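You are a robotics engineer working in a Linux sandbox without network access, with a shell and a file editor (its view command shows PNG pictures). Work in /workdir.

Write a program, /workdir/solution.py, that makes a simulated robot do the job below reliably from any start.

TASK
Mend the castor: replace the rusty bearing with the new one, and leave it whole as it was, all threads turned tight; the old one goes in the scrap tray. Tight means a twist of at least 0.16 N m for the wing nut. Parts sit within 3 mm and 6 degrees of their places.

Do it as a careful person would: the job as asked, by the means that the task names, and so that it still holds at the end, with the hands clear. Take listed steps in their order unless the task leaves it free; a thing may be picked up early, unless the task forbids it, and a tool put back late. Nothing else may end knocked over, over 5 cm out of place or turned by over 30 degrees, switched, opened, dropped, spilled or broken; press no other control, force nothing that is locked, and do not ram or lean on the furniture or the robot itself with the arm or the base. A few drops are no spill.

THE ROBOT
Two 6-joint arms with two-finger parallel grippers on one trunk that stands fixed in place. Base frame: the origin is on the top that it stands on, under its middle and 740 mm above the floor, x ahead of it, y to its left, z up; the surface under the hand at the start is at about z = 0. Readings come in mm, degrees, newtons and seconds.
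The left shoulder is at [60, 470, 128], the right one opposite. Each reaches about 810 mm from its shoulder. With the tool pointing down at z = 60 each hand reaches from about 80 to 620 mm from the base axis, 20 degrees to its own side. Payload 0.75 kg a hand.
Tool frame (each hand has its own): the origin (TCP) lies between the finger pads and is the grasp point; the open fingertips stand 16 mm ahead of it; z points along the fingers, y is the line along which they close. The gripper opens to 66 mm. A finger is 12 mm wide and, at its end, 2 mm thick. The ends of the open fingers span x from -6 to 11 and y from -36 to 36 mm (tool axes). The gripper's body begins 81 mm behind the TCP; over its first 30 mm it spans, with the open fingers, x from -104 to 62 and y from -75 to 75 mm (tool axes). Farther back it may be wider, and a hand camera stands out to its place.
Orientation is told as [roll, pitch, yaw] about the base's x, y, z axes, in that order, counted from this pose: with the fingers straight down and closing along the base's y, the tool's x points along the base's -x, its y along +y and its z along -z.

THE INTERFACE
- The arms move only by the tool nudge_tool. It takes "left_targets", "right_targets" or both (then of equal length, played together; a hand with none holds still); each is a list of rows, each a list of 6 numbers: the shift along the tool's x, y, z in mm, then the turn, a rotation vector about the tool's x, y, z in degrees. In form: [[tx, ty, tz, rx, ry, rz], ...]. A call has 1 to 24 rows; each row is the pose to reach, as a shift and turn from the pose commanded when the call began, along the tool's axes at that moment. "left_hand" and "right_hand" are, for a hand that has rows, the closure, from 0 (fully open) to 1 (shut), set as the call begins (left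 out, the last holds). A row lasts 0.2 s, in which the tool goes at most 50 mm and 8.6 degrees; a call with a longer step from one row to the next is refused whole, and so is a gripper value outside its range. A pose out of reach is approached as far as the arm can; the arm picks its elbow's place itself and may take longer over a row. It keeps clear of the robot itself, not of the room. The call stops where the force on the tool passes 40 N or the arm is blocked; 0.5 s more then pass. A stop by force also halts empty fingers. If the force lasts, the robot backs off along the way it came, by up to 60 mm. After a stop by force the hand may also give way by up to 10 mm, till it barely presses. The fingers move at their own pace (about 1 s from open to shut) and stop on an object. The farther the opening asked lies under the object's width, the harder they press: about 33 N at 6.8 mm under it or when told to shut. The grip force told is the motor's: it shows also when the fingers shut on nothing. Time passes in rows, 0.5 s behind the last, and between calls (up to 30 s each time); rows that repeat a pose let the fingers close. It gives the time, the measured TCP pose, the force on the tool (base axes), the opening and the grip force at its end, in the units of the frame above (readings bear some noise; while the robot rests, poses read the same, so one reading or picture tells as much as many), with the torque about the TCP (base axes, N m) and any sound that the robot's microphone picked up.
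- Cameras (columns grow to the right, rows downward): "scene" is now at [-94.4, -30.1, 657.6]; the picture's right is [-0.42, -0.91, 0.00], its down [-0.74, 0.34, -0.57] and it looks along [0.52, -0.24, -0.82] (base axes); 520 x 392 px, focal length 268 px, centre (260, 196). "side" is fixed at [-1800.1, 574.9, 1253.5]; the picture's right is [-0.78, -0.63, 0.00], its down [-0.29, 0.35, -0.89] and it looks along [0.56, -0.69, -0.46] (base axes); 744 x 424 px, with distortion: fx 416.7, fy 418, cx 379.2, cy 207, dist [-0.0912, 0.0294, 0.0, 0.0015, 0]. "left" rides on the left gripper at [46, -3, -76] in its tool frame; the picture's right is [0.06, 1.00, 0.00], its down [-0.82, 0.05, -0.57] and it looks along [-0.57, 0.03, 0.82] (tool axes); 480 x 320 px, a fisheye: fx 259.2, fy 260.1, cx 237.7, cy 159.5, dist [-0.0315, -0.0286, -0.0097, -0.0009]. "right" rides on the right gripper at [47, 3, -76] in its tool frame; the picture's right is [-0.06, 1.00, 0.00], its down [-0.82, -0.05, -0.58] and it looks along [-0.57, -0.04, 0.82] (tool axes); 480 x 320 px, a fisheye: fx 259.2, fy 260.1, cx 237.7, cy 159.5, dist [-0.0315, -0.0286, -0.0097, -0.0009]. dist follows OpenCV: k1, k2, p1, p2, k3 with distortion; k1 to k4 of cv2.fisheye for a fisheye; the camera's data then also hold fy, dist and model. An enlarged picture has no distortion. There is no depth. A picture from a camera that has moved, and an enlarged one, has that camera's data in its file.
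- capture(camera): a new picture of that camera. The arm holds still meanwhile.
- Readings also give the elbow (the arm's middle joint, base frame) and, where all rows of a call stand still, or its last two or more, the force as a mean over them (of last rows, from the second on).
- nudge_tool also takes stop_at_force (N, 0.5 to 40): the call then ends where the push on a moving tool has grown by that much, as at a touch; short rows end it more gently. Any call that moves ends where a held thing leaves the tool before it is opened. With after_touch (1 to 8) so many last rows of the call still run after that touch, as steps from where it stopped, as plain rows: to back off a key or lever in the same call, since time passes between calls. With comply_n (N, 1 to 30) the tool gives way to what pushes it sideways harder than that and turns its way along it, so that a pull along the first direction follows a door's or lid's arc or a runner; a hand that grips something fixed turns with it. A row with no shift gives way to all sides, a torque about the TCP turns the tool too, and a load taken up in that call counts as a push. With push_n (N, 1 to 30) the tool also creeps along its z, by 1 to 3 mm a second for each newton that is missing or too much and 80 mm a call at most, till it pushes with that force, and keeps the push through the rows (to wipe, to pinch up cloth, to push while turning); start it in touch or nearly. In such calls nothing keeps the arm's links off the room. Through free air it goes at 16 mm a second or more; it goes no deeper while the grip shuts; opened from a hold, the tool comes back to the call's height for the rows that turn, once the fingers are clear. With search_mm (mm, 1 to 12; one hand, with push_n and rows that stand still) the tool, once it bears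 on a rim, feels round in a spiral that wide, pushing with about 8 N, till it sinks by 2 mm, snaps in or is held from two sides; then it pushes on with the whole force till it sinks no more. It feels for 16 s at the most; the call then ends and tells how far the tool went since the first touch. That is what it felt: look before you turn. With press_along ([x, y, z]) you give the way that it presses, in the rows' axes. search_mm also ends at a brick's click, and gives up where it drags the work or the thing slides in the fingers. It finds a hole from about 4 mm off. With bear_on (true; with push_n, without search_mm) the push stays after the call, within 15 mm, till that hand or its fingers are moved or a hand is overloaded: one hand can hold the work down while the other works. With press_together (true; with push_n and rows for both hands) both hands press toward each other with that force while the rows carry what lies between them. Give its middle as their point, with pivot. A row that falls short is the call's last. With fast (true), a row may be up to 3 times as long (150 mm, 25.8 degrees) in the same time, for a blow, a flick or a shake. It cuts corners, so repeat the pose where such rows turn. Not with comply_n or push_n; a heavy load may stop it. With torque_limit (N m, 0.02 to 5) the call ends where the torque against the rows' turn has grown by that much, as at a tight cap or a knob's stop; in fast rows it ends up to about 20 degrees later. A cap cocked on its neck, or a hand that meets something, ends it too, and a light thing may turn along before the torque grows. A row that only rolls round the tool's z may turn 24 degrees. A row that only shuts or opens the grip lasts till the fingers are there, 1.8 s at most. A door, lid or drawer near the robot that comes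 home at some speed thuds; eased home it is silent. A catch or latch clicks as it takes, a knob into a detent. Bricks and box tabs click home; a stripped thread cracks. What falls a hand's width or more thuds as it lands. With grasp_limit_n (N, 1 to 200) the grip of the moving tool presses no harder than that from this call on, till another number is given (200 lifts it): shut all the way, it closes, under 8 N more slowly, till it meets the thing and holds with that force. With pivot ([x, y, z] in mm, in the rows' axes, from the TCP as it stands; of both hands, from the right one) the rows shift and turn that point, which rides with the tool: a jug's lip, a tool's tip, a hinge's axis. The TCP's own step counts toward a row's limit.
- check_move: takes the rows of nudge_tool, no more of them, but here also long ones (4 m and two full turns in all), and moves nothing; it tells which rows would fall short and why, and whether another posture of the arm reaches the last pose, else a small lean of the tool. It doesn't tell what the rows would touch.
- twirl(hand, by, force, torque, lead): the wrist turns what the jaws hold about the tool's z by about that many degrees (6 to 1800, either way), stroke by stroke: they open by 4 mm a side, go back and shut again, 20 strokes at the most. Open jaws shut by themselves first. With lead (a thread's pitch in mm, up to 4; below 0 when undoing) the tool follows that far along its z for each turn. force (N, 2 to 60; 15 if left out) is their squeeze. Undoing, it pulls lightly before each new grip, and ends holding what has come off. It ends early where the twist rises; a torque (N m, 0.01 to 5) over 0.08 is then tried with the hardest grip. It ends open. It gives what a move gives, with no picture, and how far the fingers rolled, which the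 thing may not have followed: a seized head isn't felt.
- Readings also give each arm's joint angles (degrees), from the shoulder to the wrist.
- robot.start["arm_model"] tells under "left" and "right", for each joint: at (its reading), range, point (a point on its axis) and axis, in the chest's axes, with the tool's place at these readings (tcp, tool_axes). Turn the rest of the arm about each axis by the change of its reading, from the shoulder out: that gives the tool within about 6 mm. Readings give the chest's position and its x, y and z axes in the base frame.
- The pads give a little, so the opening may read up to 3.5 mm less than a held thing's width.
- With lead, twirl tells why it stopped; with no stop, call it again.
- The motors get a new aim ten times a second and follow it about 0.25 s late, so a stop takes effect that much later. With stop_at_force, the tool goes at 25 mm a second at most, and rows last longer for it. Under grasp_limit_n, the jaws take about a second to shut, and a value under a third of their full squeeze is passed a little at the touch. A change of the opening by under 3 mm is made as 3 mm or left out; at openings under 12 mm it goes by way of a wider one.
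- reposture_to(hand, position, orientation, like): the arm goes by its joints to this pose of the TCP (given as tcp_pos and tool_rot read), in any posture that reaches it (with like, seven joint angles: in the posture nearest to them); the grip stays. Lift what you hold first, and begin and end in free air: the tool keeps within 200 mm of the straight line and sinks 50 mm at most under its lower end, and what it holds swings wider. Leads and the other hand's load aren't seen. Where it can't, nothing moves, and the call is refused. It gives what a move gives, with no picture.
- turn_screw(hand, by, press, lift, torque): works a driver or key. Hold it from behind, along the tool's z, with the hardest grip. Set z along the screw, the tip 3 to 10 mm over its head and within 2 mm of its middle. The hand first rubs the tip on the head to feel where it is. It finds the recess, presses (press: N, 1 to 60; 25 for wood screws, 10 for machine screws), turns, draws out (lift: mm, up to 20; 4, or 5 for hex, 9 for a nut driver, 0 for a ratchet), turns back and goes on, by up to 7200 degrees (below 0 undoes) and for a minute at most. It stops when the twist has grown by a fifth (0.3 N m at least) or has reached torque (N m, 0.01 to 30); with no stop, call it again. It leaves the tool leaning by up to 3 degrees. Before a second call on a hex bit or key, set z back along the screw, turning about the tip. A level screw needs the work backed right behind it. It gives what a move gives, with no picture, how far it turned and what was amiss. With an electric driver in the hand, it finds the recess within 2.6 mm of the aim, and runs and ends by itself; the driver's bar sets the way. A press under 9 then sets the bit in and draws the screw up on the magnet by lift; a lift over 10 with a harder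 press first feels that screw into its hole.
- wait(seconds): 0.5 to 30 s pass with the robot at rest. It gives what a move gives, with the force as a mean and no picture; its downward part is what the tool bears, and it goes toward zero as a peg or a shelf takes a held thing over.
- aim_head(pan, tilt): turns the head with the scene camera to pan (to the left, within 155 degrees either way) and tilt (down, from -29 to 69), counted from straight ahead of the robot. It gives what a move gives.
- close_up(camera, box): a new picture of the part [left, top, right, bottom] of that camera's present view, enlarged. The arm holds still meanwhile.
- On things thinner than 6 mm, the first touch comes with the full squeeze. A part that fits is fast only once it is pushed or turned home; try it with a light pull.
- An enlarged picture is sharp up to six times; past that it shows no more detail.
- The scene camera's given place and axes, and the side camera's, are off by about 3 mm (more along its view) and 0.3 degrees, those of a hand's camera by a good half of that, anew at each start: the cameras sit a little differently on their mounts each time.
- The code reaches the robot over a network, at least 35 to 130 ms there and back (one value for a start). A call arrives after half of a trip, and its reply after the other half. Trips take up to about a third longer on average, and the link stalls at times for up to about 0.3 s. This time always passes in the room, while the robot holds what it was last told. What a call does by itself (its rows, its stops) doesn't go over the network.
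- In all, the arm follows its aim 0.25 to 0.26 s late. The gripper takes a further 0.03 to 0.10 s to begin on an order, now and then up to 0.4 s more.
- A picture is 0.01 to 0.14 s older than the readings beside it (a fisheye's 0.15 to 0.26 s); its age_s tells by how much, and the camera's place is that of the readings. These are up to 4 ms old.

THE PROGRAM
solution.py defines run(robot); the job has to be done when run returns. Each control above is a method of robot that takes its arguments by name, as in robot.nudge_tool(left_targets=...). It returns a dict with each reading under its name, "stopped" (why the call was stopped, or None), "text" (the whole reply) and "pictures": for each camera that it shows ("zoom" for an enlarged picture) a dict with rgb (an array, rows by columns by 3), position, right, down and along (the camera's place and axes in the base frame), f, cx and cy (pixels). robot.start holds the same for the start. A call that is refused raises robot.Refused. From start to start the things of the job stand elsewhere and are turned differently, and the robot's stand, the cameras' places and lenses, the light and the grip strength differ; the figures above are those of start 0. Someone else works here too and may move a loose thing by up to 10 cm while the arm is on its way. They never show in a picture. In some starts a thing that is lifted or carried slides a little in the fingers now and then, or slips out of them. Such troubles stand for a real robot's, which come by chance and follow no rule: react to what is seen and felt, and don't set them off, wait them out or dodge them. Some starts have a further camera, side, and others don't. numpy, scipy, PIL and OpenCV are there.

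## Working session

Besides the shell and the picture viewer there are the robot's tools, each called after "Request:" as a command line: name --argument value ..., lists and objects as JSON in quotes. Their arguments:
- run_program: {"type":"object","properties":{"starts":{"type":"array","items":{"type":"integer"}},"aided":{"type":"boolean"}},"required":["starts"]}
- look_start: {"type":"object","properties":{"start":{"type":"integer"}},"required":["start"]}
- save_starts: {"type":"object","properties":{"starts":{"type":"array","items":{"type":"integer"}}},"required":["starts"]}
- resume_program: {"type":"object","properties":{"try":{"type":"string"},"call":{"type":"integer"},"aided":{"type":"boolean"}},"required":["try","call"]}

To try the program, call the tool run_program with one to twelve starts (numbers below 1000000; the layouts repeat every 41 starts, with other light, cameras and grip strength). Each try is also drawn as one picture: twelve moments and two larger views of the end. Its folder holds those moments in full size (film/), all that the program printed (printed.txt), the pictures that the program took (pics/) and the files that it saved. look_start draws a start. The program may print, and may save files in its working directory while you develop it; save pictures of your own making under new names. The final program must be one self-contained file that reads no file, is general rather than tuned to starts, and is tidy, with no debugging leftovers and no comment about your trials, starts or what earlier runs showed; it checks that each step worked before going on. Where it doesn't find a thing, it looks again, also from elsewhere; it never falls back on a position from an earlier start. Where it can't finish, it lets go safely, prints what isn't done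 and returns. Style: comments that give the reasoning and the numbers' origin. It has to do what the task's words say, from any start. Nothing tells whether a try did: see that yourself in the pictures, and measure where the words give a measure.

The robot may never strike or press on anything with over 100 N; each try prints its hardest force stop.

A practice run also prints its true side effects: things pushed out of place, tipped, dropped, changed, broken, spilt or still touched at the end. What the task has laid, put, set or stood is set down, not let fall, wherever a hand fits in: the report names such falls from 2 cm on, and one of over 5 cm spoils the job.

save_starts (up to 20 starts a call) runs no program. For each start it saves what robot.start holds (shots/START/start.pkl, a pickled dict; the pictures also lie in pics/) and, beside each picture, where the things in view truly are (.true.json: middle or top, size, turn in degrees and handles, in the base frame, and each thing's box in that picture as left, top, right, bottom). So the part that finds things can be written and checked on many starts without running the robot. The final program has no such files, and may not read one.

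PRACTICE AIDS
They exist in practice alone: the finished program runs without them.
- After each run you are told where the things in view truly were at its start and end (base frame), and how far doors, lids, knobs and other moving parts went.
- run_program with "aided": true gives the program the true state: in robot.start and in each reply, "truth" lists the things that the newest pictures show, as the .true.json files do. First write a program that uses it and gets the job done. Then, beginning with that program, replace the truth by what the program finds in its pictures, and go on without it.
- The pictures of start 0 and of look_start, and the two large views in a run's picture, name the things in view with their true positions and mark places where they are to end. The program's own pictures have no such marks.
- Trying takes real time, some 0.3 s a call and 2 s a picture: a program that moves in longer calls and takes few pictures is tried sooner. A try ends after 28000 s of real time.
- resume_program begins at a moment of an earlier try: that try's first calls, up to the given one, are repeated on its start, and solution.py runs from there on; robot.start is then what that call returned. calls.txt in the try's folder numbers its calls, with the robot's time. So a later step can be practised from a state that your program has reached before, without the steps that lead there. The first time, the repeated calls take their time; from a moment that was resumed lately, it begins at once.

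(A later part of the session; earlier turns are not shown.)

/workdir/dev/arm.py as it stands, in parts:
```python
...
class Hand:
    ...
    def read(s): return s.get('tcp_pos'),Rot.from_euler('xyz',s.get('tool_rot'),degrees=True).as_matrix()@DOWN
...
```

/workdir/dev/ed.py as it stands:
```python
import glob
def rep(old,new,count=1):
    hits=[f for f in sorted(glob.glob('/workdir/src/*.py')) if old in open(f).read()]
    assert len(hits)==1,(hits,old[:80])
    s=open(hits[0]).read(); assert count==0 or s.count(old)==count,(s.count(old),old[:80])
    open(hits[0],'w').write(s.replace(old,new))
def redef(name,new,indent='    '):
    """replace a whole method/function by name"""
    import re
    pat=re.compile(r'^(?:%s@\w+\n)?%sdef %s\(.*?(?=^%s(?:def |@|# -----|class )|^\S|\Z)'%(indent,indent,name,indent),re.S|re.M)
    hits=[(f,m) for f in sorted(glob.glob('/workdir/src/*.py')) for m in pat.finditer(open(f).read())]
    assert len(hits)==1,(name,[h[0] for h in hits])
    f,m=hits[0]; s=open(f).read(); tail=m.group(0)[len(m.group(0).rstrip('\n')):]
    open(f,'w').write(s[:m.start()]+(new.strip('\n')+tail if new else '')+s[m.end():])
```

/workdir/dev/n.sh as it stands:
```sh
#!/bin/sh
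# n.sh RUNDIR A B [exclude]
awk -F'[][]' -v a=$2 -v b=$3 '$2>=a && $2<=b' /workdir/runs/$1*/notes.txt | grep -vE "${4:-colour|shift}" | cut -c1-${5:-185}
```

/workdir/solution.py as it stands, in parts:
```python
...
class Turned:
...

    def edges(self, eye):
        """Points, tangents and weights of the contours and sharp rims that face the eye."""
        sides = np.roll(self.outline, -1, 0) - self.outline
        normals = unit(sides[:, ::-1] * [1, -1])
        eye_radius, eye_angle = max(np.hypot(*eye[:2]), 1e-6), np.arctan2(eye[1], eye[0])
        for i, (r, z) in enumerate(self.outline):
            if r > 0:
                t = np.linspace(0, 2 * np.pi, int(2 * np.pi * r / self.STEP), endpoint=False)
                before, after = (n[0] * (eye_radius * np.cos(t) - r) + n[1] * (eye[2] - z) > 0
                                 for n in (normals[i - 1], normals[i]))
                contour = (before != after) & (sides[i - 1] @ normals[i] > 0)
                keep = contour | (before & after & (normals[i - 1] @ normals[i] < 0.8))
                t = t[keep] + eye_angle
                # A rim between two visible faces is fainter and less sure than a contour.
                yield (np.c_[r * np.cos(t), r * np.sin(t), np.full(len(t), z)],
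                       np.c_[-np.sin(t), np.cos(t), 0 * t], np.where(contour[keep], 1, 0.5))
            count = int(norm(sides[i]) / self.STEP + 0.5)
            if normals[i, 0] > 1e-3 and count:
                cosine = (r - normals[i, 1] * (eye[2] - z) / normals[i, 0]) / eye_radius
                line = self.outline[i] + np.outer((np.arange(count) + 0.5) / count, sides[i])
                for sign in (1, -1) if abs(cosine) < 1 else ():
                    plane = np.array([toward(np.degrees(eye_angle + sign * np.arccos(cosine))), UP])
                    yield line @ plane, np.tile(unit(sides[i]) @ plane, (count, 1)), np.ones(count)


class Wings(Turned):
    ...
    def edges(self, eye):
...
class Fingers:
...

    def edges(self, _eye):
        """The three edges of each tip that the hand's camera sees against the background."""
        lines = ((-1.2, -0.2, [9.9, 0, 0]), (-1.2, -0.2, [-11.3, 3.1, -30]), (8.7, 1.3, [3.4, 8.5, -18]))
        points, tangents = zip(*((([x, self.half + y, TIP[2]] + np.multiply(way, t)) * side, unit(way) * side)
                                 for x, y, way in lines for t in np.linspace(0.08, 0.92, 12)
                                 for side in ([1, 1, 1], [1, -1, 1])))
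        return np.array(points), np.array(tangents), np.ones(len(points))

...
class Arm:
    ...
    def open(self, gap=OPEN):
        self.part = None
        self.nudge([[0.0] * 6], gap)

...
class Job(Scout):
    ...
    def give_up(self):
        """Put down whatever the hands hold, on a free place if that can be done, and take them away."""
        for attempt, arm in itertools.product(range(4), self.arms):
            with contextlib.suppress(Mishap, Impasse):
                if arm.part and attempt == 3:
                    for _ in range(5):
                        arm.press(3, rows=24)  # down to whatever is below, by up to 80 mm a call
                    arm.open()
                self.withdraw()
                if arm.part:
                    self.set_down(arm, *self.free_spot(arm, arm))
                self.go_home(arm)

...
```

```bash
cd /workdir/dev; cat > /tmp/e.py <<'EOF'
from ed import *
rep('''            with contextlib.suppress(Mishap, Impasse):
                if arm.part and attempt == 3:''','''            with contextlib.suppress(Exception):
                if arm.part and attempt == 3:''')
EOF
PYTHONPATH=$PYTHONPATH:. python /tmp/e.py; cd ..; cat src/*.py > solution.py
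cat > /tmp/lint.py <<'EOF'
import ast,symtable,builtins,re,collections
src=open('/workdir/solution.py').read(); top=symtable.symtable(src,'s','exec'); G={s.get_name() for s in top.get_symbols() if s.is_assigned() or s.is_imported() or s.is_namespace()}
def walk(t):
    for s in t.get_symbols():
        if s.is_global() and s.is_referenced() and s.get_name() not in G and not hasattr(builtins,s.get_name()): print('undefined',t.get_name(),s.get_name())
    for c in t.get_children(): walk(c)
walk(top)
tree=ast.parse(src)
for f in ast.walk(tree):
    if isinstance(f,ast.FunctionDef):
        st={n.id for n in ast.walk(f) if isinstance(n,ast.Name) and isinstance(n.ctx,ast.Store)}|{a.arg for a in f.args.args}; ld={n.id for n in ast.walk(f) if isinstance(n,ast.Name) and isinstance(n.ctx,ast.Load)}
        u=[x for x in st-ld if not x.startswith('_') and x!='self']
        if u: print('unused',f.name,u)
W=collections.Counter(re.findall(r'\w+',src))
for f in ast.walk(tree):
    if isinstance(f,(ast.FunctionDef,ast.ClassDef)) and W[f.name]<2: print('never used',f.name)
for g in G:
    if W[g]<2: print('never used',g)
attrs={n.attr for n in ast.walk(tree) if isinstance(n,ast.Attribute) and isinstance(n.ctx,ast.Store)}; lds={n.attr for n in ast.walk(tree) if isinstance(n,ast.Attribute) and isinstance(n.ctx,ast.Load)}
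print('attrs never read',attrs-lds)
print('blank runs',[src[:m.start()].count('\n') for m in re.finditer(r'\n{4,}|\n{3}(?= )| +\n',src)])
EOF
python /tmp/lint.py; grep -n -iE "trial|debug|earlier|start [0-9]|truth|open\(['\"]|pickle|TODO" solution.py; wc -l solution.py; python -c "import runpy; runpy.run_path('solution.py')['run']"
```

```text
unused edges ['eye']
never used run
never used __call__
never used run
attrs never read set()
blank runs []
2118 solution.py
```

```bash
cd /workdir/dev; cat > /tmp/e.py <<'EOF'
from ed import *
rep('''    def edges(self, eye):
        for start, side in zip(''','''    def edges(self, _eye):
        for start, side in zip(''')
EOF
PYTHONPATH=$PYTHONPATH:. python /tmp/e.py; cd ..; cat src/*.py > solution.py; python /tmp/lint.py; cp -r src dev/src_bak8
```

```text
never used run
never used __call__
never used run
attrs never read set()
blank runs []
```

Request:
run_program --starts '[328,329,330,331,332,333,334,335,336,337,338,339]' --aided false

```text
start 328: the program ran to its end; ended at 1154 s after 703 calls; force stops 0; side effects: none; picture: runs/082_start328/film.png
truly, at the start (base frame, mm): new bearing middle [234.0, -193.0, 5.0], turned 34.0 degrees; top race middle [300.0, -30.0, 141.0], turned -90.0 degrees; dust cover middle [300.0, -30.0, 151.0], turned -90.0 degrees; red bumper middle [300.0, -30.0, 168.0], turned -90.0 degrees; thick washer middle [300.0, -30.0, 190.0], turned -90.0 degrees; wing nut middle [300.0, -30.0, 206.0], turned -90.0 degrees; rusty bearing middle [300.0, -30.0, 133.0], turned -90.0 degrees; castor scrap top [280.0, -330.0, 4.0], turned -90.0 degrees; figure nine tile middle [270.0, 485.0, 29.0], turned -90.0 degrees; figure one tile middle [355.0, 485.0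, 29.0], turned -90.0 degrees; letter o tile middle [270.0, 415.0, 29.0], turned -90.0 degrees; letter i tile middle [270.0, 555.0, 29.0], turned -90.0 degrees; letter y tile middle [185.0, 485.0, 29.0], turned -90.0 degrees; tile stand middle [270.0, 485.0, 8.0], turned -90.0 degrees; rupee tile middle [185.0, 415.0, 29.0], turned -90.0 degrees; letter p tile middle [185.0, 555.0, 29.0], turned -90.0 degrees
truly, at the end (base frame, mm): new bearing middle [301.0, -29.0, 133.0], turned 45.0 degrees; top race middle [300.0, -30.0, 141.0], turned -105.0 degrees; dust cover middle [300.0, -30.0, 151.0], turned -96.0 degrees; red bumper middle [299.0, -30.0, 168.0], turned -96.0 degrees; thick washer middle [300.0, -31.0, 190.0], turned -84.0 degrees; wing nut middle [300.0, -30.0, 206.0], turned 44.0 degrees; rusty bearing middle [279.0, -329.0, 9.0], turned -14.0 degrees; castor scrap top [275.0, -328.0, 4.0], turned -90.0 degrees; letter o tile middle [270.0, 415.0, 29.0], turned -90.0 degrees; rupee tile middle [185.0, 415.0, 29.0], turned -90.0 degrees; figure nine tile middle [270.0, 485.0, 29.0], turned -90.0 degrees; letter y tile middle [185.0, 485.0, 29.0], turned -90.0 degrees; scrap tray middle [275.0, -328.0, 14.0], turned -90.0 degrees; tile stand middle [270.0, 485.0, 8.0], turned -90.0 degrees; figure one tile middle [355.0, 485.0, 29.0], turned -90.0 degrees; letter i tile middle [270.0, 555.0, 29.0], turned -90.0 degrees
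Putting the thick washer aside: the thick washer has left the fingers
The castor is mended, and the rusty bearing lies in the scrap tray.

start 329: the program ran to its end; ended at 1096 s after 644 calls; force stops 0; side effects: none; picture: runs/082_start329/film.png
truly, at the start (base frame, mm): new bearing middle [126.0, -77.0, 5.0], turned 18.0 degrees; top race middle [350.0, 70.0, 141.0], turned -90.0 degrees; dust cover middle [350.0, 70.0, 151.0], turned -90.0 degrees; steel sleeve middle [350.0, 70.0, 172.0], turned -90.0 degrees; red bumper middle [350.0, 70.0, 168.0], turned -90.0 degrees; thick washer middle [350.0, 70.0, 190.0], turned -90.0 degrees; wing nut middle [350.0, 70.0, 206.0], turned -90.0 degrees; rusty bearing middle [350.0, 70.0, 133.0], turned -90.0 degrees; castor scrap top [330.0, -230.0, 4.0], turned -90.0 degrees; letter o tile middle [320.0, 515.0, 29.0], turned -90.0 degrees; rupee tile middle [235.0, 515.0, 29.0], turned -90.0 degrees; figure nine tile middle [320.0, 585.0, 29.0], turned -90.0 degrees; letter y tile middle [235.0, 585.0, 29.0], turned -90.0 degrees; figure one tile middle [405.0, 585.0, 29.0], turned -90.0 degrees; tile stand middle [320.0, 585.0, 8.0], turned -90.0 degrees; letter i tile middle [320.0, 655.0, 29.0], turned -90.0 degrees
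truly, at the end (base frame, mm): new bearing middle [351.0, 70.0, 133.0], turned 22.0 degrees; top race middle [350.0, 71.0, 141.0], turned -101.0 degrees; dust cover middle [350.0, 70.0, 151.0], turned -70.0 degrees; steel sleeve middle [350.0, 69.0, 172.0], turned -79.0 degrees; red bumper middle [350.0, 70.0, 168.0], turned -91.0 degrees; thick washer middle [349.0, 70.0, 190.0], turned -91.0 degrees; wing nut middle [350.0, 70.0, 206.0], turned 122.0 degrees; rusty bearing middle [324.0, -225.0, 9.0], turned 152.0 degrees; castor scrap top [324.0, -229.0, 4.0], turned -90.0 degrees; rupee tile middle [235.0, 515.0, 29.0], turned -90.0 degrees; letter o tile middle [320.0, 515.0, 29.0], turned -90.0 degrees; scrap tray middle [324.0, -229.0, 14.0], turned -90.0 degrees; letter y tile middle [235.0, 585.0, 29.0], turned -90.0 degrees; figure nine tile middle [320.0, 585.0, 29.0], turned -90.0 degrees; tile stand middle [320.0, 585.0, 8.0], turned -90.0 degrees; figure one tile middle [405.0, 585.0, 29.0], turned -90.0 degrees
The castor is mended, and the rusty bearing lies in the scrap tray.

start 330: the program ran to its end; ended at 1525 s after 914 calls; force stops 0; side effects: none; picture: runs/082_start330/film.png
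truly, at the start (base frame, mm): new bearing middle [378.0, -104.0, 5.0], turned 12.0 degrees; top race middle [350.0, 70.0, 141.0], turned -90.0 degrees; dust cover middle [350.0, 70.0, 151.0], turned -90.0 degrees; steel sleeve middle [350.0, 70.0, 172.0], turned -90.0 degrees; red bumper middle [350.0, 70.0, 168.0], turned -90.0 degrees; thick washer middle [350.0, 70.0, 190.0], turned -90.0 degrees; wing nut middle [350.0, 70.0, 206.0], turned -90.0 degrees; rusty bearing middle [350.0, 70.0, 133.0], turned -90.0 degrees; castor scrap top [232.0, -83.0, 4.0], turned 68.0 degrees; valve ball middle [410.0, -650.0, 44.0], turned -90.0 degrees; green pump head middle [277.0, -660.0, 14.0], turned -90.0 degrees; pump spring middle [410.0, -705.0, 34.0], turned -90.0 degrees; screw collar middle [290.0, -745.0, 14.0], turned -90.0 degrees; draining block middle [410.0, -735.0, 20.0], turned -90.0 degrees; pump plunger middle [410.0, -760.0, 41.0], turned -90.0 degrees; scrap tray middle [232.0, -83.0, 14.0], turned 68.0 degrees
truly, at the end (base frame, mm): new bearing middle [350.0, 69.0, 133.0], turned 141.0 degrees; top race middle [350.0, 71.0, 141.0], turned -93.0 degrees; dust cover middle [350.0, 71.0, 151.0], turned 37.0 degrees; steel sleeve middle [350.0, 71.0, 172.0], turned -87.0 degrees; red bumper middle [350.0, 71.0, 168.0], turned -95.0 degrees; thick washer middle [350.0, 71.0, 190.0], turned -89.0 degrees; wing nut middle [350.0, 70.0, 206.0], turned 101.0 degrees; rusty bearing middle [231.0, -81.0, 9.0], turned 162.0 degrees; castor scrap top [226.0, -79.0, 4.0], turned 67.0 degrees; rupee tile middle [235.0, 515.0, 29.0], turned -90.0 degrees; letter o tile middle [320.0, 515.0, 29.0], turned -90.0 degrees; letter y tile middle [235.0, 585.0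, 29.0], turned -90.0 degrees; figure nine tile middle [320.0, 585.0, 29.0], turned -90.0 degrees; tile stand middle [320.0, 585.0, 8.0], turned -90.0 degrees; figure one tile middle [405.0, 585.0, 29.0], turned -90.0 degrees; letter p tile middle [235.0, 655.0, 29.0], turned -90.0 degrees
Putting the dust cover on the castor: the dust cover has turned in the fingers
Putting the dust cover on the castor: the dust cover has turned in the fingers
Putting the dust cover on the castor: the dust cover has turned in the fingers
Putting the steel sleeve on the castor: the steel sleeve has left the fingers
The castor is mended, and the rusty bearing lies in the scrap tray.

start 331: the program ran to its end; ended at 1106 s after 695 calls; force stops 0; side effects: none; picture: runs/082_start331/film.png
truly, at the start (base frame, mm): new bearing middle [170.0, -10.0, 5.0], turned 173.0 degrees; top race middle [350.0, 70.0, 141.0], turned -90.0 degrees; dust cover middle [350.0, 70.0, 151.0], turned -90.0 degrees; steel sleeve middle [350.0, 70.0, 172.0], turned -90.0 degrees; red bumper middle [350.0, 70.0, 168.0], turned -90.0 degrees; thick washer middle [350.0, 70.0, 190.0], turned -90.0 degrees; wing nut middle [350.0, 70.0, 206.0], turned -90.0 degrees; rusty bearing middle [350.0, 70.0, 133.0], turned -90.0 degrees; castor scrap top [293.0, -207.0, 4.0], turned 140.0 degrees; letter o tile middle [320.0, 515.0, 29.0], turned -90.0 degrees; rupee tile middle [235.0, 515.0, 29.0], turned -90.0 degrees; figure nine tile middle [320.0, 585.0, 29.0], turned -90.0 degrees; letter y tile middle [235.0, 585.0, 29.0], turned -90.0 degrees; figure one tile middle [405.0, 585.0, 29.0], turned -90.0 degrees; tile stand middle [320.0, 585.0, 8.0], turned -90.0 degrees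; letter i tile middle [320.0, 655.0, 29.0], turned -90.0 degrees
truly, at the end (base frame, mm): new bearing middle [350.0, 69.0, 133.0], turned -159.0 degrees; top race middle [350.0, 71.0, 141.0], turned -96.0 degrees; dust cover middle [350.0, 71.0, 151.0], turned -76.0 degrees; steel sleeve middle [350.0, 70.0, 172.0], turned -83.0 degrees; red bumper middle [350.0, 71.0, 168.0], turned -91.0 degrees; thick washer middle [350.0, 71.0, 190.0], turned -90.0 degrees; wing nut middle [350.0, 70.0, 206.0], turned 124.0 degrees; rusty bearing middle [292.0, -200.0, 9.0], turned 123.0 degrees; castor scrap top [293.0, -207.0, 4.0], turned 140.0 degrees; rupee tile middle [235.0, 515.0, 29.0], turned -90.0 degrees; letter o tile middle [320.0, 515.0, 29.0], turned -90.0 degrees; letter y tile middle [235.0, 585.0, 29.0], turned -90.0 degrees; scrap tray middle [293.0, -207.0, 14.0], turned 140.0 degrees; figure nine tile middle [320.0, 585.0, 29.0], turned -90.0 degrees; tile stand middle [320.0, 585.0, 8.0], turned -90.0 degrees; figure one tile middle [405.0, 585.0, 29.0], turned -90.0 degrees
Putting the rusty bearing in the scrap tray: the rusty bearing isn't under the hand
The castor is mended, and the rusty bearing lies in the scrap tray.

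start 332: the program ran to its end; ended at 1141 s after 674 calls; force stops 0; side effects: none; picture: runs/082_start332/film.png
truly, at the start (base frame, mm): new bearing middle [242.0, -70.0, 5.0], turned 57.0 degrees; top race middle [400.0, 70.0, 141.0], turned -90.0 degrees; dust cover middle [400.0, 70.0, 151.0], turned -90.0 degrees; steel sleeve middle [400.0, 70.0, 172.0], turned -90.0 degrees; red bumper middle [400.0, 70.0, 168.0], turned -90.0 degrees; thick washer middle [400.0, 70.0, 190.0], turned -90.0 degrees; wing nut middle [400.0, 70.0, 206.0], turned -90.0 degrees; rusty bearing middle [400.0, 70.0, 133.0], turned -90.0 degrees; castor scrap top [380.0, -230.0, 4.0], turned -90.0 degrees; rupee tile middle [285.0, 515.0, 29.0], turned -90.0 degrees; letter o tile middle [370.0, 515.0, 29.0], turned -90.0 degrees; letter y tile middle [285.0, 585.0, 29.0], turned -90.0 degrees; figure nine tile middle [370.0, 585.0, 29.0], turned -90.0 degrees; tile stand middle [370.0, 585.0, 8.0], turned -90.0 degrees; letter p tile middle [285.0, 655.0, 29.0], turned -90.0 degrees; figure one tile middle [455.0, 585.0, 29.0], turned -90.0 degrees
truly, at the end (base frame, mm): new bearing middle [400.0, 69.0, 133.0], turned 86.0 degrees; top race middle [401.0, 69.0, 141.0], turned -89.0 degrees; dust cover middle [400.0, 70.0, 151.0], turned -87.0 degrees; steel sleeve middle [401.0, 70.0, 172.0], turned -86.0 degrees; red bumper middle [400.0, 71.0, 168.0], turned -92.0 degrees; thick washer middle [400.0, 70.0, 190.0], turned -99.0 degrees; wing nut middle [400.0, 70.0, 206.0], turned 133.0 degrees; rusty bearing middle [376.0, -231.0, 9.0], turned 113.0 degrees; castor scrap top [374.0, -230.0, 4.0], turned -90.0 degrees; rupee tile middle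 [285.0, 515.0, 29.0], turned -90.0 degrees; letter o tile middle [370.0, 515.0, 29.0], turned -90.0 degrees; letter y tile middle [285.0, 585.0, 29.0], turned -90.0 degrees; scrap tray middle [374.0, -230.0, 14.0], turned -90.0 degrees; figure nine tile middle [370.0, 585.0, 29.0], turned -90.0 degrees; tile stand middle [370.0, 585.0, 8.0], turned -90.0 degrees; letter p tile middle [285.0, 655.0, 29.0], turned -90.0 degrees
The castor is mended, and the rusty bearing lies in the scrap tray.

start 333: the program ran to its end; ended at 1145 s after 705 calls; force stops 0; side effects: none; picture: runs/082_start333/film.png
truly, at the start (base frame, mm): new bearing middle [301.0, -219.0, 5.0], turned 149.0 degrees; top race middle [300.0, -30.0, 141.0], turned -90.0 degrees; dust cover middle [300.0, -30.0, 151.0], turned -90.0 degrees; steel sleeve middle [300.0, -30.0, 172.0], turned -90.0 degrees; red bumper middle [300.0, -30.0, 168.0], turned -90.0 degrees; thick washer middle [300.0, -30.0, 190.0], turned -90.0 degrees; wing nut middle [300.0, -30.0, 206.0], turned -90.0 degrees; rusty bearing middle [300.0, -30.0, 133.0], turned -90.0 degrees; castor scrap top [128.0, -183.0, 4.0], turned -123.0 degrees; figure nine tile middle [270.0, 485.0, 29.0], turned -90.0 degrees; figure one tile middle [355.0, 485.0, 29.0], turned -90.0 degrees; letter o tile middle [270.0, 415.0, 29.0], turned -90.0 degrees; letter i tile middle [270.0, 555.0, 29.0], turned -90.0 degrees; letter y tile middle [185.0, 485.0, 29.0], turned -90.0 degrees; tile stand middle [270.0, 485.0, 8.0], turned -90.0 degrees; rupee tile middle [185.0, 415.0, 29.0], turned -90.0 degrees
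truly, at the end (base frame, mm): new bearing middle [300.0, -29.0, 133.0], turned 169.0 degrees; top race middle [299.0, -30.0, 141.0], turned -91.0 degrees; dust cover middle [300.0, -31.0, 151.0], turned -99.0 degrees; red bumper middle [299.0, -30.0, 168.0], turned -99.0 degrees; thick washer middle [300.0, -31.0, 190.0], turned -96.0 degrees; wing nut middle [300.0, -30.0, 206.0], turned 63.0 degrees; rusty bearing middle [123.0, -185.0, 9.0], turned -50.0 degrees; castor scrap top [128.0, -183.0, 4.0], turned -123.0 degrees; letter o tile middle [270.0, 415.0, 29.0], turned -90.0 degrees; rupee tile middle [185.0, 415.0, 29.0], turned -90.0 degrees; figure nine tile middle [270.0, 485.0, 29.0], turned -90.0 degrees; letter y tile middle [185.0, 485.0, 29.0], turned -90.0 degrees; figure one tile middle [355.0, 485.0, 29.0], turned -90.0 degrees; tile stand middle [270.0, 485.0, 8.0], turned -90.0 degrees; letter i tile middle [270.0, 555.0, 29.0], turned -90.0 degrees; letter p tile middle [185.0, 555.0, 29.0], turned -90.0 degrees
The castor is mended, and the rusty bearing lies in the scrap tray.

start 334: the program ran to its end; ended at 1089 s after 672 calls; force stops 0; side effects: none; picture: runs/082_start334/film.png
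truly, at the start (base frame, mm): new bearing middle [217.0, 66.0, 5.0], turned 87.0 degrees; top race middle [350.0, 70.0, 141.0], turned -90.0 degrees; dust cover middle [350.0, 70.0, 151.0], turned -90.0 degrees; red bumper middle [350.0, 70.0, 168.0], turned -90.0 degrees; thick washer middle [350.0, 70.0, 190.0], turned -90.0 degrees; wing nut middle [350.0, 70.0, 206.0], turned -90.0 degrees; rusty bearing middle [350.0, 70.0, 133.0], turned -90.0 degrees; castor scrap top [198.0, -42.0, 4.0], turned 97.0 degrees; valve ball middle [410.0, -650.0, 44.0], turned -90.0 degrees; green pump head middle [277.0, -660.0, 14.0], turned -90.0 degrees; pump spring middle [410.0, -705.0, 34.0], turned -90.0 degrees; leaflet middle [530.0, -251.0, 133.0], turned -110.0 degrees; scrap tray middle [198.0, -42.0, 14.0], turned 97.0 degrees; screw collar middle [290.0, -745.0, 14.0], turned -90.0 degrees; draining block middle [410.0, -735.0, 20.0], turned -90.0 degrees; pump plunger middle [410.0, -760.0, 41.0], turned -90.0 degrees
truly, at the end (base frame, mm): new bearing middle [350.0, 69.0, 133.0], turned 112.0 degrees; top race middle [350.0, 70.0, 141.0], turned -95.0 degrees; dust cover middle [349.0, 71.0, 151.0], turned -90.0 degrees; red bumper middle [349.0, 71.0, 168.0], turned -84.0 degrees; thick washer middle [350.0, 71.0, 190.0], turned -88.0 degrees; wing nut middle [350.0, 70.0, 206.0], turned 124.0 degrees; rusty bearing middle [199.0, -39.0, 9.0], turned -174.0 degrees; castor scrap top [191.0, -42.0, 4.0], turned 96.0 degrees; rupee tile middle [235.0, 515.0, 29.0], turned -90.0 degrees; letter o tile middle [320.0, 515.0, 29.0], turned -90.0 degrees; letter y tile middle [235.0, 585.0, 29.0], turned -90.0 degrees; figure nine tile middle [320.0, 585.0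, 29.0], turned -90.0 degrees; tile stand middle [320.0, 585.0, 8.0], turned -90.0 degrees; leaflet middle [530.0, -251.0, 133.0], turned -110.0 degrees; figure one tile middle [405.0, 585.0, 29.0], turned -90.0 degrees; letter p tile middle [235.0, 655.0, 29.0], turned -90.0 degrees
Putting the red bumper aside: the red bumper has left the fingers
The castor is mended, and the rusty bearing lies in the scrap tray.

start 335: the program ran to its end; ended at 1159 s after 718 calls; force stops 0; side effects: none; picture: runs/082_start335/film.png
truly, at the start (base frame, mm): new bearing middle [295.0, -99.0, 5.0], turned 19.0 degrees; top race middle [350.0, 70.0, 141.0], turned -90.0 degrees; dust cover middle [350.0, 70.0, 151.0], turned -90.0 degrees; steel sleeve middle [350.0, 70.0, 172.0], turned -90.0 degrees; red bumper middle [350.0, 70.0, 168.0], turned -90.0 degrees; thick washer middle [350.0, 70.0, 190.0], turned -90.0 degrees; wing nut middle [350.0, 70.0, 206.0], turned -90.0 degrees; rusty bearing middle [350.0, 70.0, 133.0], turned -90.0 degrees; castor scrap top [330.0, -230.0, 4.0], turned -90.0 degrees; letter o tile middle [320.0, 515.0, 29.0], turned -90.0 degrees; rupee tile middle [235.0, 515.0, 29.0], turned -90.0 degrees; figure nine tile middle [320.0, 585.0, 29.0], turned -90.0 degrees; letter y tile middle [235.0, 585.0, 29.0], turned -90.0 degrees; figure one tile middle [405.0, 585.0, 29.0], turned -90.0 degrees; tile stand middle [320.0, 585.0, 8.0], turned -90.0 degrees; letter i tile middle [320.0, 655.0, 29.0], turned -90.0 degrees
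truly, at the end (base frame, mm): new bearing middle [350.0, 70.0, 133.0], turned 48.0 degrees; top race middle [350.0, 71.0, 141.0], turned -90.0 degrees; dust cover middle [350.0, 71.0, 151.0], turned -75.0 degrees; steel sleeve middle [350.0, 70.0, 172.0], turned -83.0 degrees; red bumper middle [351.0, 70.0, 168.0], turned -90.0 degrees; thick washer middle [350.0, 71.0, 190.0], turned -93.0 degrees; wing nut middle [350.0, 70.0, 206.0], turned 123.0 degrees; rusty bearing middle [323.0, -236.0, 9.0], turned -153.0 degrees; castor scrap top [324.0, -230.0, 4.0], turned -90.0 degrees; rupee tile middle [235.0, 515.0, 29.0], turned -90.0 degrees; letter o tile middle [320.0, 515.0, 29.0], turned -90.0 degrees; letter y tile middle [235.0, 585.0, 29.0], turned -90.0 degrees; figure nine tile middle [320.0, 585.0, 29.0], turned -90.0 degrees; scrap tray middle [324.0, -230.0, 14.0], turned -90.0 degrees; tile stand middle [320.0, 585.0, 8.0], turned -90.0 degrees; figure one tile middle [405.0, 585.0, 29.0], turned -90.0 degrees
The castor is mended, and the rusty bearing lies in the scrap tray.

start 336: the program ran to its end; ended at 836 s after 512 calls; force stops 0; side effects: none; picture: runs/082_start336/film.png
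truly, at the start (base frame, mm): new bearing middle [231.0, 91.0, 5.0], turned -177.0 degrees; top race middle [350.0, 70.0, 141.0], turned -90.0 degrees; dust cover middle [350.0, 70.0, 151.0], turned -90.0 degrees; steel sleeve middle [350.0, 70.0, 172.0], turned -90.0 degrees; red bumper middle [350.0, 70.0, 168.0], turned -90.0 degrees; thick washer middle [350.0, 70.0, 190.0], turned -90.0 degrees; wing nut middle [350.0, 70.0, 206.0], turned -90.0 degrees; rusty bearing middle [350.0, 70.0, 133.0], turned -90.0 degrees; castor scrap top [330.0, -230.0, 4.0], turned -90.0 degrees; letter o tile middle [320.0, 515.0, 29.0], turned -90.0 degrees; rupee tile middle [235.0, 515.0, 29.0], turned -90.0 degrees; figure nine tile middle [320.0, 585.0, 29.0], turned -90.0 degrees; letter y tile middle [235.0, 585.0, 29.0], turned -90.0 degrees; figure one tile middle [405.0, 585.0, 29.0], turned -90.0 degrees; tile stand middle [320.0, 585.0, 8.0], turned -90.0 degrees; letter i tile middle [320.0, 655.0, 29.0], turned -90.0 degrees
truly, at the end (base frame, mm): new bearing middle [350.0, 70.0, 133.0], turned -165.0 degrees; top race middle [350.0, 71.0, 141.0], turned -92.0 degrees; dust cover middle [349.0, 70.0, 151.0], turned -90.0 degrees; steel sleeve middle [129.0, -15.0, 10.0], turned -104.0 degrees; red bumper middle [391.0, 301.0, 11.0], turned -65.0 degrees; thick washer middle [465.0, 242.0, 3.0], turned -74.0 degrees; wing nut middle [360.0, 210.0, 12.0], turned 135.0 degrees; rusty bearing middle [323.0, -228.0, 9.0], turned -144.0 degrees; castor scrap top [326.0, -229.0, 4.0], turned -90.0 degrees; scrap tray middle [326.0, -229.0, 14.0], turned -90.0 degrees; leaflet middle [554.0, -315.0, 133.0], turned -101.0 degrees; rupee tile middle [235.0, 515.0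, 29.0], turned -90.0 degrees; letter o tile middle [320.0, 515.0, 29.0], turned -90.0 degrees; letter y tile middle [235.0, 585.0, 29.0], turned -90.0 degrees; figure nine tile middle [320.0, 585.0, 29.0], turned -90.0 degrees; tile stand middle [320.0, 585.0, 8.0], turned -90.0 degrees
Putting the thick washer aside: the thick washer has left the fingers
Putting the top race on the castor: the top race has left the fingers
Putting the steel sleeve on the castor: the steel sleeve has left the fingers
Putting the steel sleeve on the castor: the steel sleeve isn't where it lay
Putting the steel sleeve on the castor: there is no clear way
Putting the steel sleeve on the castor: there is no clear way
Putting the steel sleeve on the castor: there is no clear way
Putting the steel sleeve on the castor: there is no clear way
Putting the steel sleeve on the castor: there is no clear way
Giving up: the steel sleeve is nowhere to be seen.
Not done: putting the steel sleeve on the castor
Not done: putting the red bumper on the castor
Not done: putting the thick washer on the castor
Not done: putting the wing nut on the castor
Not done: tightening the wing nut

start 337: the program ran to its end; ended at 1126 s after 707 calls; force stops 0; side effects: none; picture: runs/082_start337/film.png
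truly, at the start (base frame, mm): new bearing middle [246.0, 31.0, 5.0], turned 128.0 degrees; top race middle [400.0, 70.0, 141.0], turned -90.0 degrees; dust cover middle [400.0, 70.0, 151.0], turned -90.0 degrees; red bumper middle [400.0, 70.0, 168.0], turned -90.0 degrees; thick washer middle [400.0, 70.0, 190.0], turned -90.0 degrees; wing nut middle [400.0, 70.0, 206.0], turned -90.0 degrees; rusty bearing middle [400.0, 70.0, 133.0], turned -90.0 degrees; castor scrap top [287.0, -211.0, 4.0], turned 179.0 degrees; green pump head middle [327.0, -660.0, 14.0], turned -90.0 degrees; valve ball middle [460.0, -650.0, 44.0], turned -90.0 degrees; pump spring middle [460.0, -705.0, 34.0], turned -90.0 degrees; scrap tray middle [287.0, -211.0, 14.0], turned 179.0 degrees; screw collar middle [340.0, -745.0, 14.0], turned -90.0 degrees; leaflet middle [573.0, -265.0, 133.0], turned -96.0 degrees; draining block middle [460.0, -735.0, 20.0], turned -90.0 degrees; pump plunger middle [460.0, -760.0, 41.0], turned -90.0 degrees
truly, at the end (base frame, mm): new bearing middle [400.0, 69.0, 133.0], turned 144.0 degrees; top race middle [400.0, 70.0, 141.0], turned -90.0 degrees; dust cover middle [400.0, 70.0, 151.0], turned -88.0 degrees; red bumper middle [399.0, 71.0, 168.0], turned -92.0 degrees; thick washer middle [400.0, 70.0, 190.0], turned -89.0 degrees; wing nut middle [400.0, 70.0, 206.0], turned -51.0 degrees; rusty bearing middle [284.0, -202.0, 9.0], turned 32.0 degrees; castor scrap top [287.0, -212.0, 4.0], turned 180.0 degrees; rupee tile middle [285.0, 515.0, 29.0], turned -90.0 degrees; letter o tile middle [370.0, 515.0, 29.0], turned -90.0 degrees; letter y tile middle [285.0, 585.0, 29.0], turned -90.0 degrees; scrap tray middle [287.0, -212.0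, 14.0], turned 180.0 degrees; figure nine tile middle [370.0, 585.0, 29.0], turned -90.0 degrees; tile stand middle [370.0, 585.0, 8.0], turned -90.0 degrees; letter p tile middle [285.0, 655.0, 29.0], turned -90.0 degrees; figure one tile middle [455.0, 585.0, 29.0], turned -90.0 degrees
Putting the new bearing on the castor: the new bearing isn't under the hand
The castor is mended, and the rusty bearing lies in the scrap tray.

start 338: the program ran to its end; ended at 1127 s after 724 calls; force stops 0; side effects: none; picture: runs/082_start338/film.png
truly, at the start (base frame, mm): new bearing middle [243.0, 62.0, 5.0], turned -71.0 degrees; top race middle [350.0, 70.0, 141.0], turned -90.0 degrees; dust cover middle [350.0, 70.0, 151.0], turned -90.0 degrees; steel sleeve middle [350.0, 70.0, 172.0], turned -90.0 degrees; red bumper middle [350.0, 70.0, 168.0], turned -90.0 degrees; thick washer middle [350.0, 70.0, 190.0], turned -90.0 degrees; wing nut middle [350.0, 70.0, 206.0], turned -90.0 degrees; rusty bearing middle [350.0, 70.0, 133.0], turned -90.0 degrees; castor scrap top [311.0, -158.0, 4.0], turned 107.0 degrees; letter o tile middle [320.0, 515.0, 29.0], turned -90.0 degrees; rupee tile middle [235.0, 515.0, 29.0], turned -90.0 degrees; figure nine tile middle [320.0, 585.0, 29.0], turned -90.0 degrees; letter y tile middle [235.0, 585.0, 29.0], turned -90.0 degrees; figure one tile middle [405.0, 585.0, 29.0], turned -90.0 degrees; tile stand middle [320.0, 585.0, 8.0], turned -90.0 degrees; letter i tile middle [320.0, 655.0, 29.0], turned -90.0 degrees
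truly, at the end (base frame, mm): new bearing middle [351.0, 69.0, 133.0], turned -72.0 degrees; top race middle [349.0, 70.0, 141.0], turned -87.0 degrees; dust cover middle [350.0, 70.0, 151.0], turned -87.0 degrees; steel sleeve middle [349.0, 70.0, 172.0], turned -81.0 degrees; red bumper middle [349.0, 71.0, 168.0], turned -91.0 degrees; thick washer middle [349.0, 70.0, 190.0], turned -93.0 degrees; wing nut middle [350.0, 70.0, 206.0], turned 125.0 degrees; rusty bearing middle [303.0, -158.0, 9.0], turned 137.0 degrees; castor scrap top [303.0, -158.0, 4.0], turned 107.0 degrees; rupee tile middle [235.0, 515.0, 29.0], turned -90.0 degrees; letter o tile middle [320.0, 515.0, 29.0], turned -90.0 degrees; letter y tile middle [235.0, 585.0, 29.0], turned -90.0 degrees; figure nine tile middle [320.0, 585.0, 29.0], turned -90.0 degrees; tile stand middle [320.0, 585.0, 8.0], turned -90.0 degrees; scrap tray middle [303.0, -158.0, 14.0], turned 107.0 degrees; figure one tile middle [405.0, 585.0, 29.0], turned -90.0 degrees
Putting the rusty bearing in the scrap tray: the rusty bearing has moved
The castor is mended, and the rusty bearing lies in the scrap tray.

start 339: the program ran to its end; ended at 1177 s after 745 calls; force stops 0; side effects: none; picture: runs/082_start339/film.png
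truly, at the start (base frame, mm): new bearing middle [191.0, -237.0, 5.0], turned 100.0 degrees; top race middle [350.0, 20.0, 141.0], turned -90.0 degrees; dust cover middle [350.0, 20.0, 151.0], turned -90.0 degrees; steel sleeve middle [350.0, 20.0, 172.0], turned -90.0 degrees; red bumper middle [350.0, 20.0, 168.0], turned -90.0 degrees; thick washer middle [350.0, 20.0, 190.0], turned -90.0 degrees; wing nut middle [350.0, 20.0, 206.0], turned -90.0 degrees; rusty bearing middle [350.0, 20.0, 133.0], turned -90.0 degrees; castor scrap top [315.0, -187.0, 4.0], turned -175.0 degrees; letter o tile middle [320.0, 465.0, 29.0], turned -90.0 degrees; rupee tile middle [235.0, 465.0, 29.0], turned -90.0 degrees; figure nine tile middle [320.0, 535.0, 29.0], turned -90.0 degrees; letter y tile middle [235.0, 535.0, 29.0], turned -90.0 degrees; figure one tile middle [405.0, 535.0, 29.0], turned -90.0 degrees; letter i tile middle [320.0, 605.0, 29.0], turned -90.0 degrees; tile stand middle [320.0, 535.0, 8.0], turned -90.0 degrees
truly, at the end (base frame, mm): new bearing middle [350.0, 19.0, 133.0], turned 165.0 degrees; top race middle [349.0, 20.0, 141.0], turned -76.0 degrees; dust cover middle [350.0, 20.0, 151.0], turned -82.0 degrees; steel sleeve middle [350.0, 20.0, 172.0], turned -80.0 degrees; red bumper middle [350.0, 20.0, 168.0], turned -84.0 degrees; thick washer middle [350.0, 21.0, 190.0], turned -96.0 degrees; wing nut middle [350.0, 20.0, 206.0], turned 121.0 degrees; rusty bearing middle [321.0, -189.0, 9.0], turned 105.0 degrees; castor scrap top [315.0, -189.0, 4.0], turned -175.0 degrees; rupee tile middle [235.0, 465.0, 29.0], turned -90.0 degrees; letter o tile middle [320.0, 465.0, 29.0], turned -90.0 degrees; letter y tile middle [235.0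, 535.0, 29.0], turned -90.0 degrees; figure nine tile middle [320.0, 535.0, 29.0], turned -90.0 degrees; tile stand middle [320.0, 535.0, 8.0], turned -90.0 degrees; letter p tile middle [235.0, 605.0, 29.0], turned -90.0 degrees; figure one tile middle [405.0, 535.0, 29.0], turned -90.0 degrees
Putting the steel sleeve aside: the steel sleeve has left the fingers
Putting the thick washer on the castor: the thick washer has left the fingers
The castor is mended, and the rusty bearing lies in the scrap tray.
```

View /workdir/runs/082_start336/film.png

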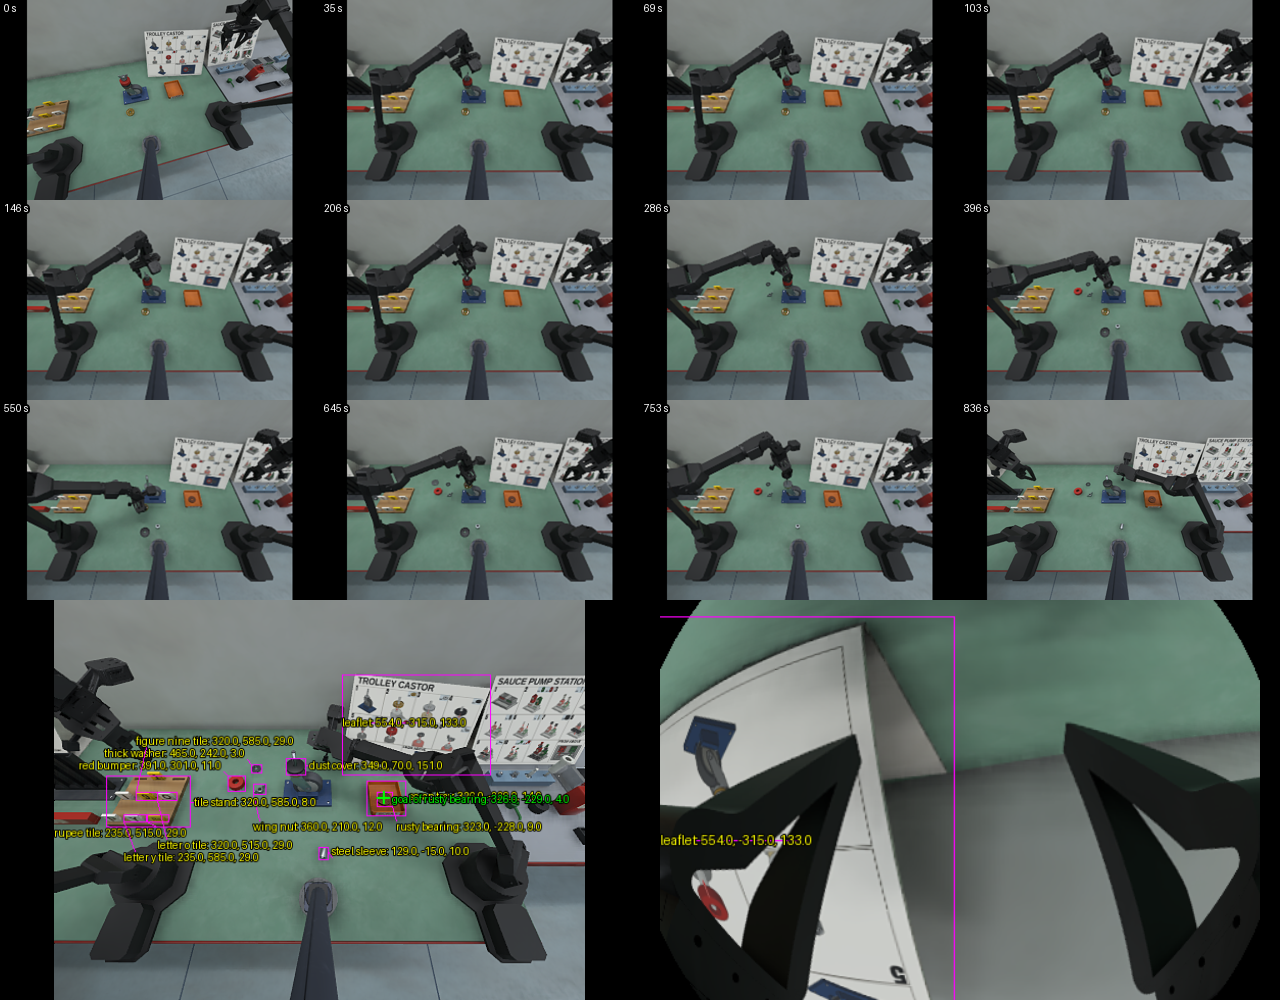

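```bash
cd /workdir; ls runs/082_start336; ls runs/082_start336/pics | grep png | tail -60 | tr '\n' ' '; sed -n '440,512p' runs/082_start336/calls.txt | cut -c1-130
```

```text
calls.txt
film
film.png
pics
printed.txt
solution.py
243_zoom.png 247_zoom.png 251_zoom.png 255_zoom.png 262_zoom.png 266_zoom.png 269_zoom.png 278_zoom.png 282_zoom.png 290_zoom.png 293_zoom.png 296_zoom.png 307_zoom.png 315_zoom.png 319_zoom.png 325_zoom.png 346_zoom.png 353_zoom.png 359_zoom.png 361_zoom.png 364_zoom.png 374_right.png 380_zoom.png 383_zoom.png 385_zoom.png 395_zoom.png 398_zoom.png 402_zoom.png 427_zoom.png 430_zoom.png 444_zoom.png 447_zoom.png 450_zoom.png 460_scene.png 461_zoom.png 462_zoom.png 464_zoom.png 467_zoom.png 478_zoom.png 483_zoom.png 489_zoom.png 498_zoom.png 501_zoom.png 503_zoom.png 509_zoom.png 513_zoom.png 522_zoom.png 525_zoom.png 528_zoom.png 541_scene.png 542_zoom.png 543_zoom.png 544_zoom.png 545_zoom.png 546_zoom.png 547_zoom.png 548_zoom.png 551_zoom.png 554_zoom.png 564_zoom.png 440 722.0 s nudge_tool
441 724.0 s nudge_tool
442 725.8 s nudge_tool
443 727.6 s nudge_tool
444 728.6 s nudge_tool
445 730.0 s nudge_tool
446 732.0 s nudge_tool
447 732.0 s close_up
448 734.6 s nudge_tool
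449 738.2 s nudge_tool
450 738.3 s close_up
451 740.4 s nudge_tool
452 740.5 s close_up
453 741.9 s nudge_tool
454 743.4 s nudge_tool
455 745.2 s nudge_tool
456 748.7 s nudge_tool
457 751.3 s nudge_tool
458 751.4 s close_up
459 753.2 s nudge_tool
460 754.5 s nudge_tool
461 754.6 s close_up
462 756.6 s nudge_tool
463 760.0 s nudge_tool
464 761.8 s nudge_tool
465 763.5 s nudge_tool
466 765.3 s nudge_tool
467 766.3 s nudge_tool
468 767.3 s nudge_tool
469 769.3 s nudge_tool
470 769.4 s close_up
471 772.2 s nudge_tool
472 776.6 s nudge_tool
473 776.7 s close_up
474 778.5 s nudge_tool
475 779.9 s nudge_tool
476 780.0 s close_up
477 781.2 s nudge_tool
478 782.4 s nudge_tool
479 783.8 s nudge_tool
480 785.0 s nudge_tool
481 786.1 s nudge_tool
482 787.8 s nudge_tool
483 790.0 s nudge_tool
484 791.6 s nudge_tool
485 796.5 s nudge_tool
486 798.3 s nudge_tool
487 799.3 s aim_head
488 799.4 s capture
489 799.5 s close_up
490 800.1 s close_up
491 800.7 s close_up
492 801.4 s close_up
493 802.0 s close_up
494 803.1 s close_up
495 803.7 s close_up
496 809.3 s nudge_tool
497 812.1 s nudge_tool
498 812.2 s close_up
499 815.1 s nudge_tool
500 816.5 s nudge_tool
501 816.6 s close_up
502 818.3 s nudge_tool
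503 819.5 s nudge_tool
504 820.7 s nudge_tool
505 821.9 s nudge_tool
506 823.0 s nudge_tool
507 825.0 s nudge_tool
508 828.0 s nudge_tool
509 830.2 s nudge_tool
510 832.2 s nudge_tool
511 832.3 s close_up
512 836.3 s nudge_tool
```

```bash
cd /workdir; python - <<'EOF'
import cv2,numpy as np
d='runs/082_start336/pics/'
names=['525_zoom','528_zoom','541_scene','542_zoom','543_zoom','544_zoom','545_zoom','546_zoom','547_zoom','548_zoom','551_zoom','554_zoom','564_zoom']
T=[]
for n in names:
    im=cv2.imread(d+n+'.png'); im=cv2.resize(im,(320,300)); cv2.putText(im,n,(4,16),0,.5,(0,255,255),1); T.append(im)
T+= [T[0]*0]*(16-len(T))
cv2.imwrite('/tmp/a.png',np.vstack([np.hstack(T[i:i+4]) for i in range(0,16,4)]))
EOF
cat dev/s.sh dev/m.sh; ls dev
```

```text
#!/bin/sh
# s.sh RUN [lines] : story of the steps
grep -E "STEP|MISHAP|DROP|take<|line<drag|fit [0-9]+ spot_lying|open<set_down" /workdir/runs/$1*/notes.txt | tac | awk '{k=$1 $2 $3} $2!="fit"||k!=last {print} {last=k}' | tac | sed -E 's/ cpu.*//; s/Tz [-0-9.]* //; s/moved \[[^]]*\] //; s/F \[[^]]*\] //; s/ +/ /g; s/-> on the castor//; s/\.0([],])/\1/g; s/\.00//g; s/<advance.*//' | cut -c1-150 | head -${2:-60}
#!/bin/sh
# compact notes: m.sh RUN A B [more exclusions] [lines]
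/workdir/dev/n.sh $1 $2 $3 "colour|shift|find_tray|trim<${4:+|$4}" 230 | sed -E 's/Tz [-0-9.]* //; s/moved \[[^]]*\] //; s/ +/ /g; s/\(the readings.*//; s/; the commanded.*//' | cut -c1-150 | head -${5:-60}
arm.py
base.py
col.py
dv.py
e1.py
e10.py
e11.py
e12.py
e13.py
e14.py
e15.py
e2.py
e3.py
e4.py
e5.py
e6.py
e7.py
e8.py
e9.py
ed.py
ex.py
full.py
hooks.py
kin.py
m.sh
mk.sh
mod.py
n.sh
off.py
refine.py
s.sh
show.py
src_bak1
src_bak2
src_bak3
src_bak4
src_bak5
src_bak6
src_bak7
src_bak8
src_exp
tip.py
tip2.py
v1.py
v2.py
v3.py
v4.py
v5.py
v6.py
variant.txt
vis.py
x1.py
x2.py
x3.py
x_drag.py
x_drop.py
x_flip.py
x_hunt.py
x_mast.py
x_nut.py
x_one.py
x_piv.py
x_seek.py
x_tmp.py
x_twist.py
```

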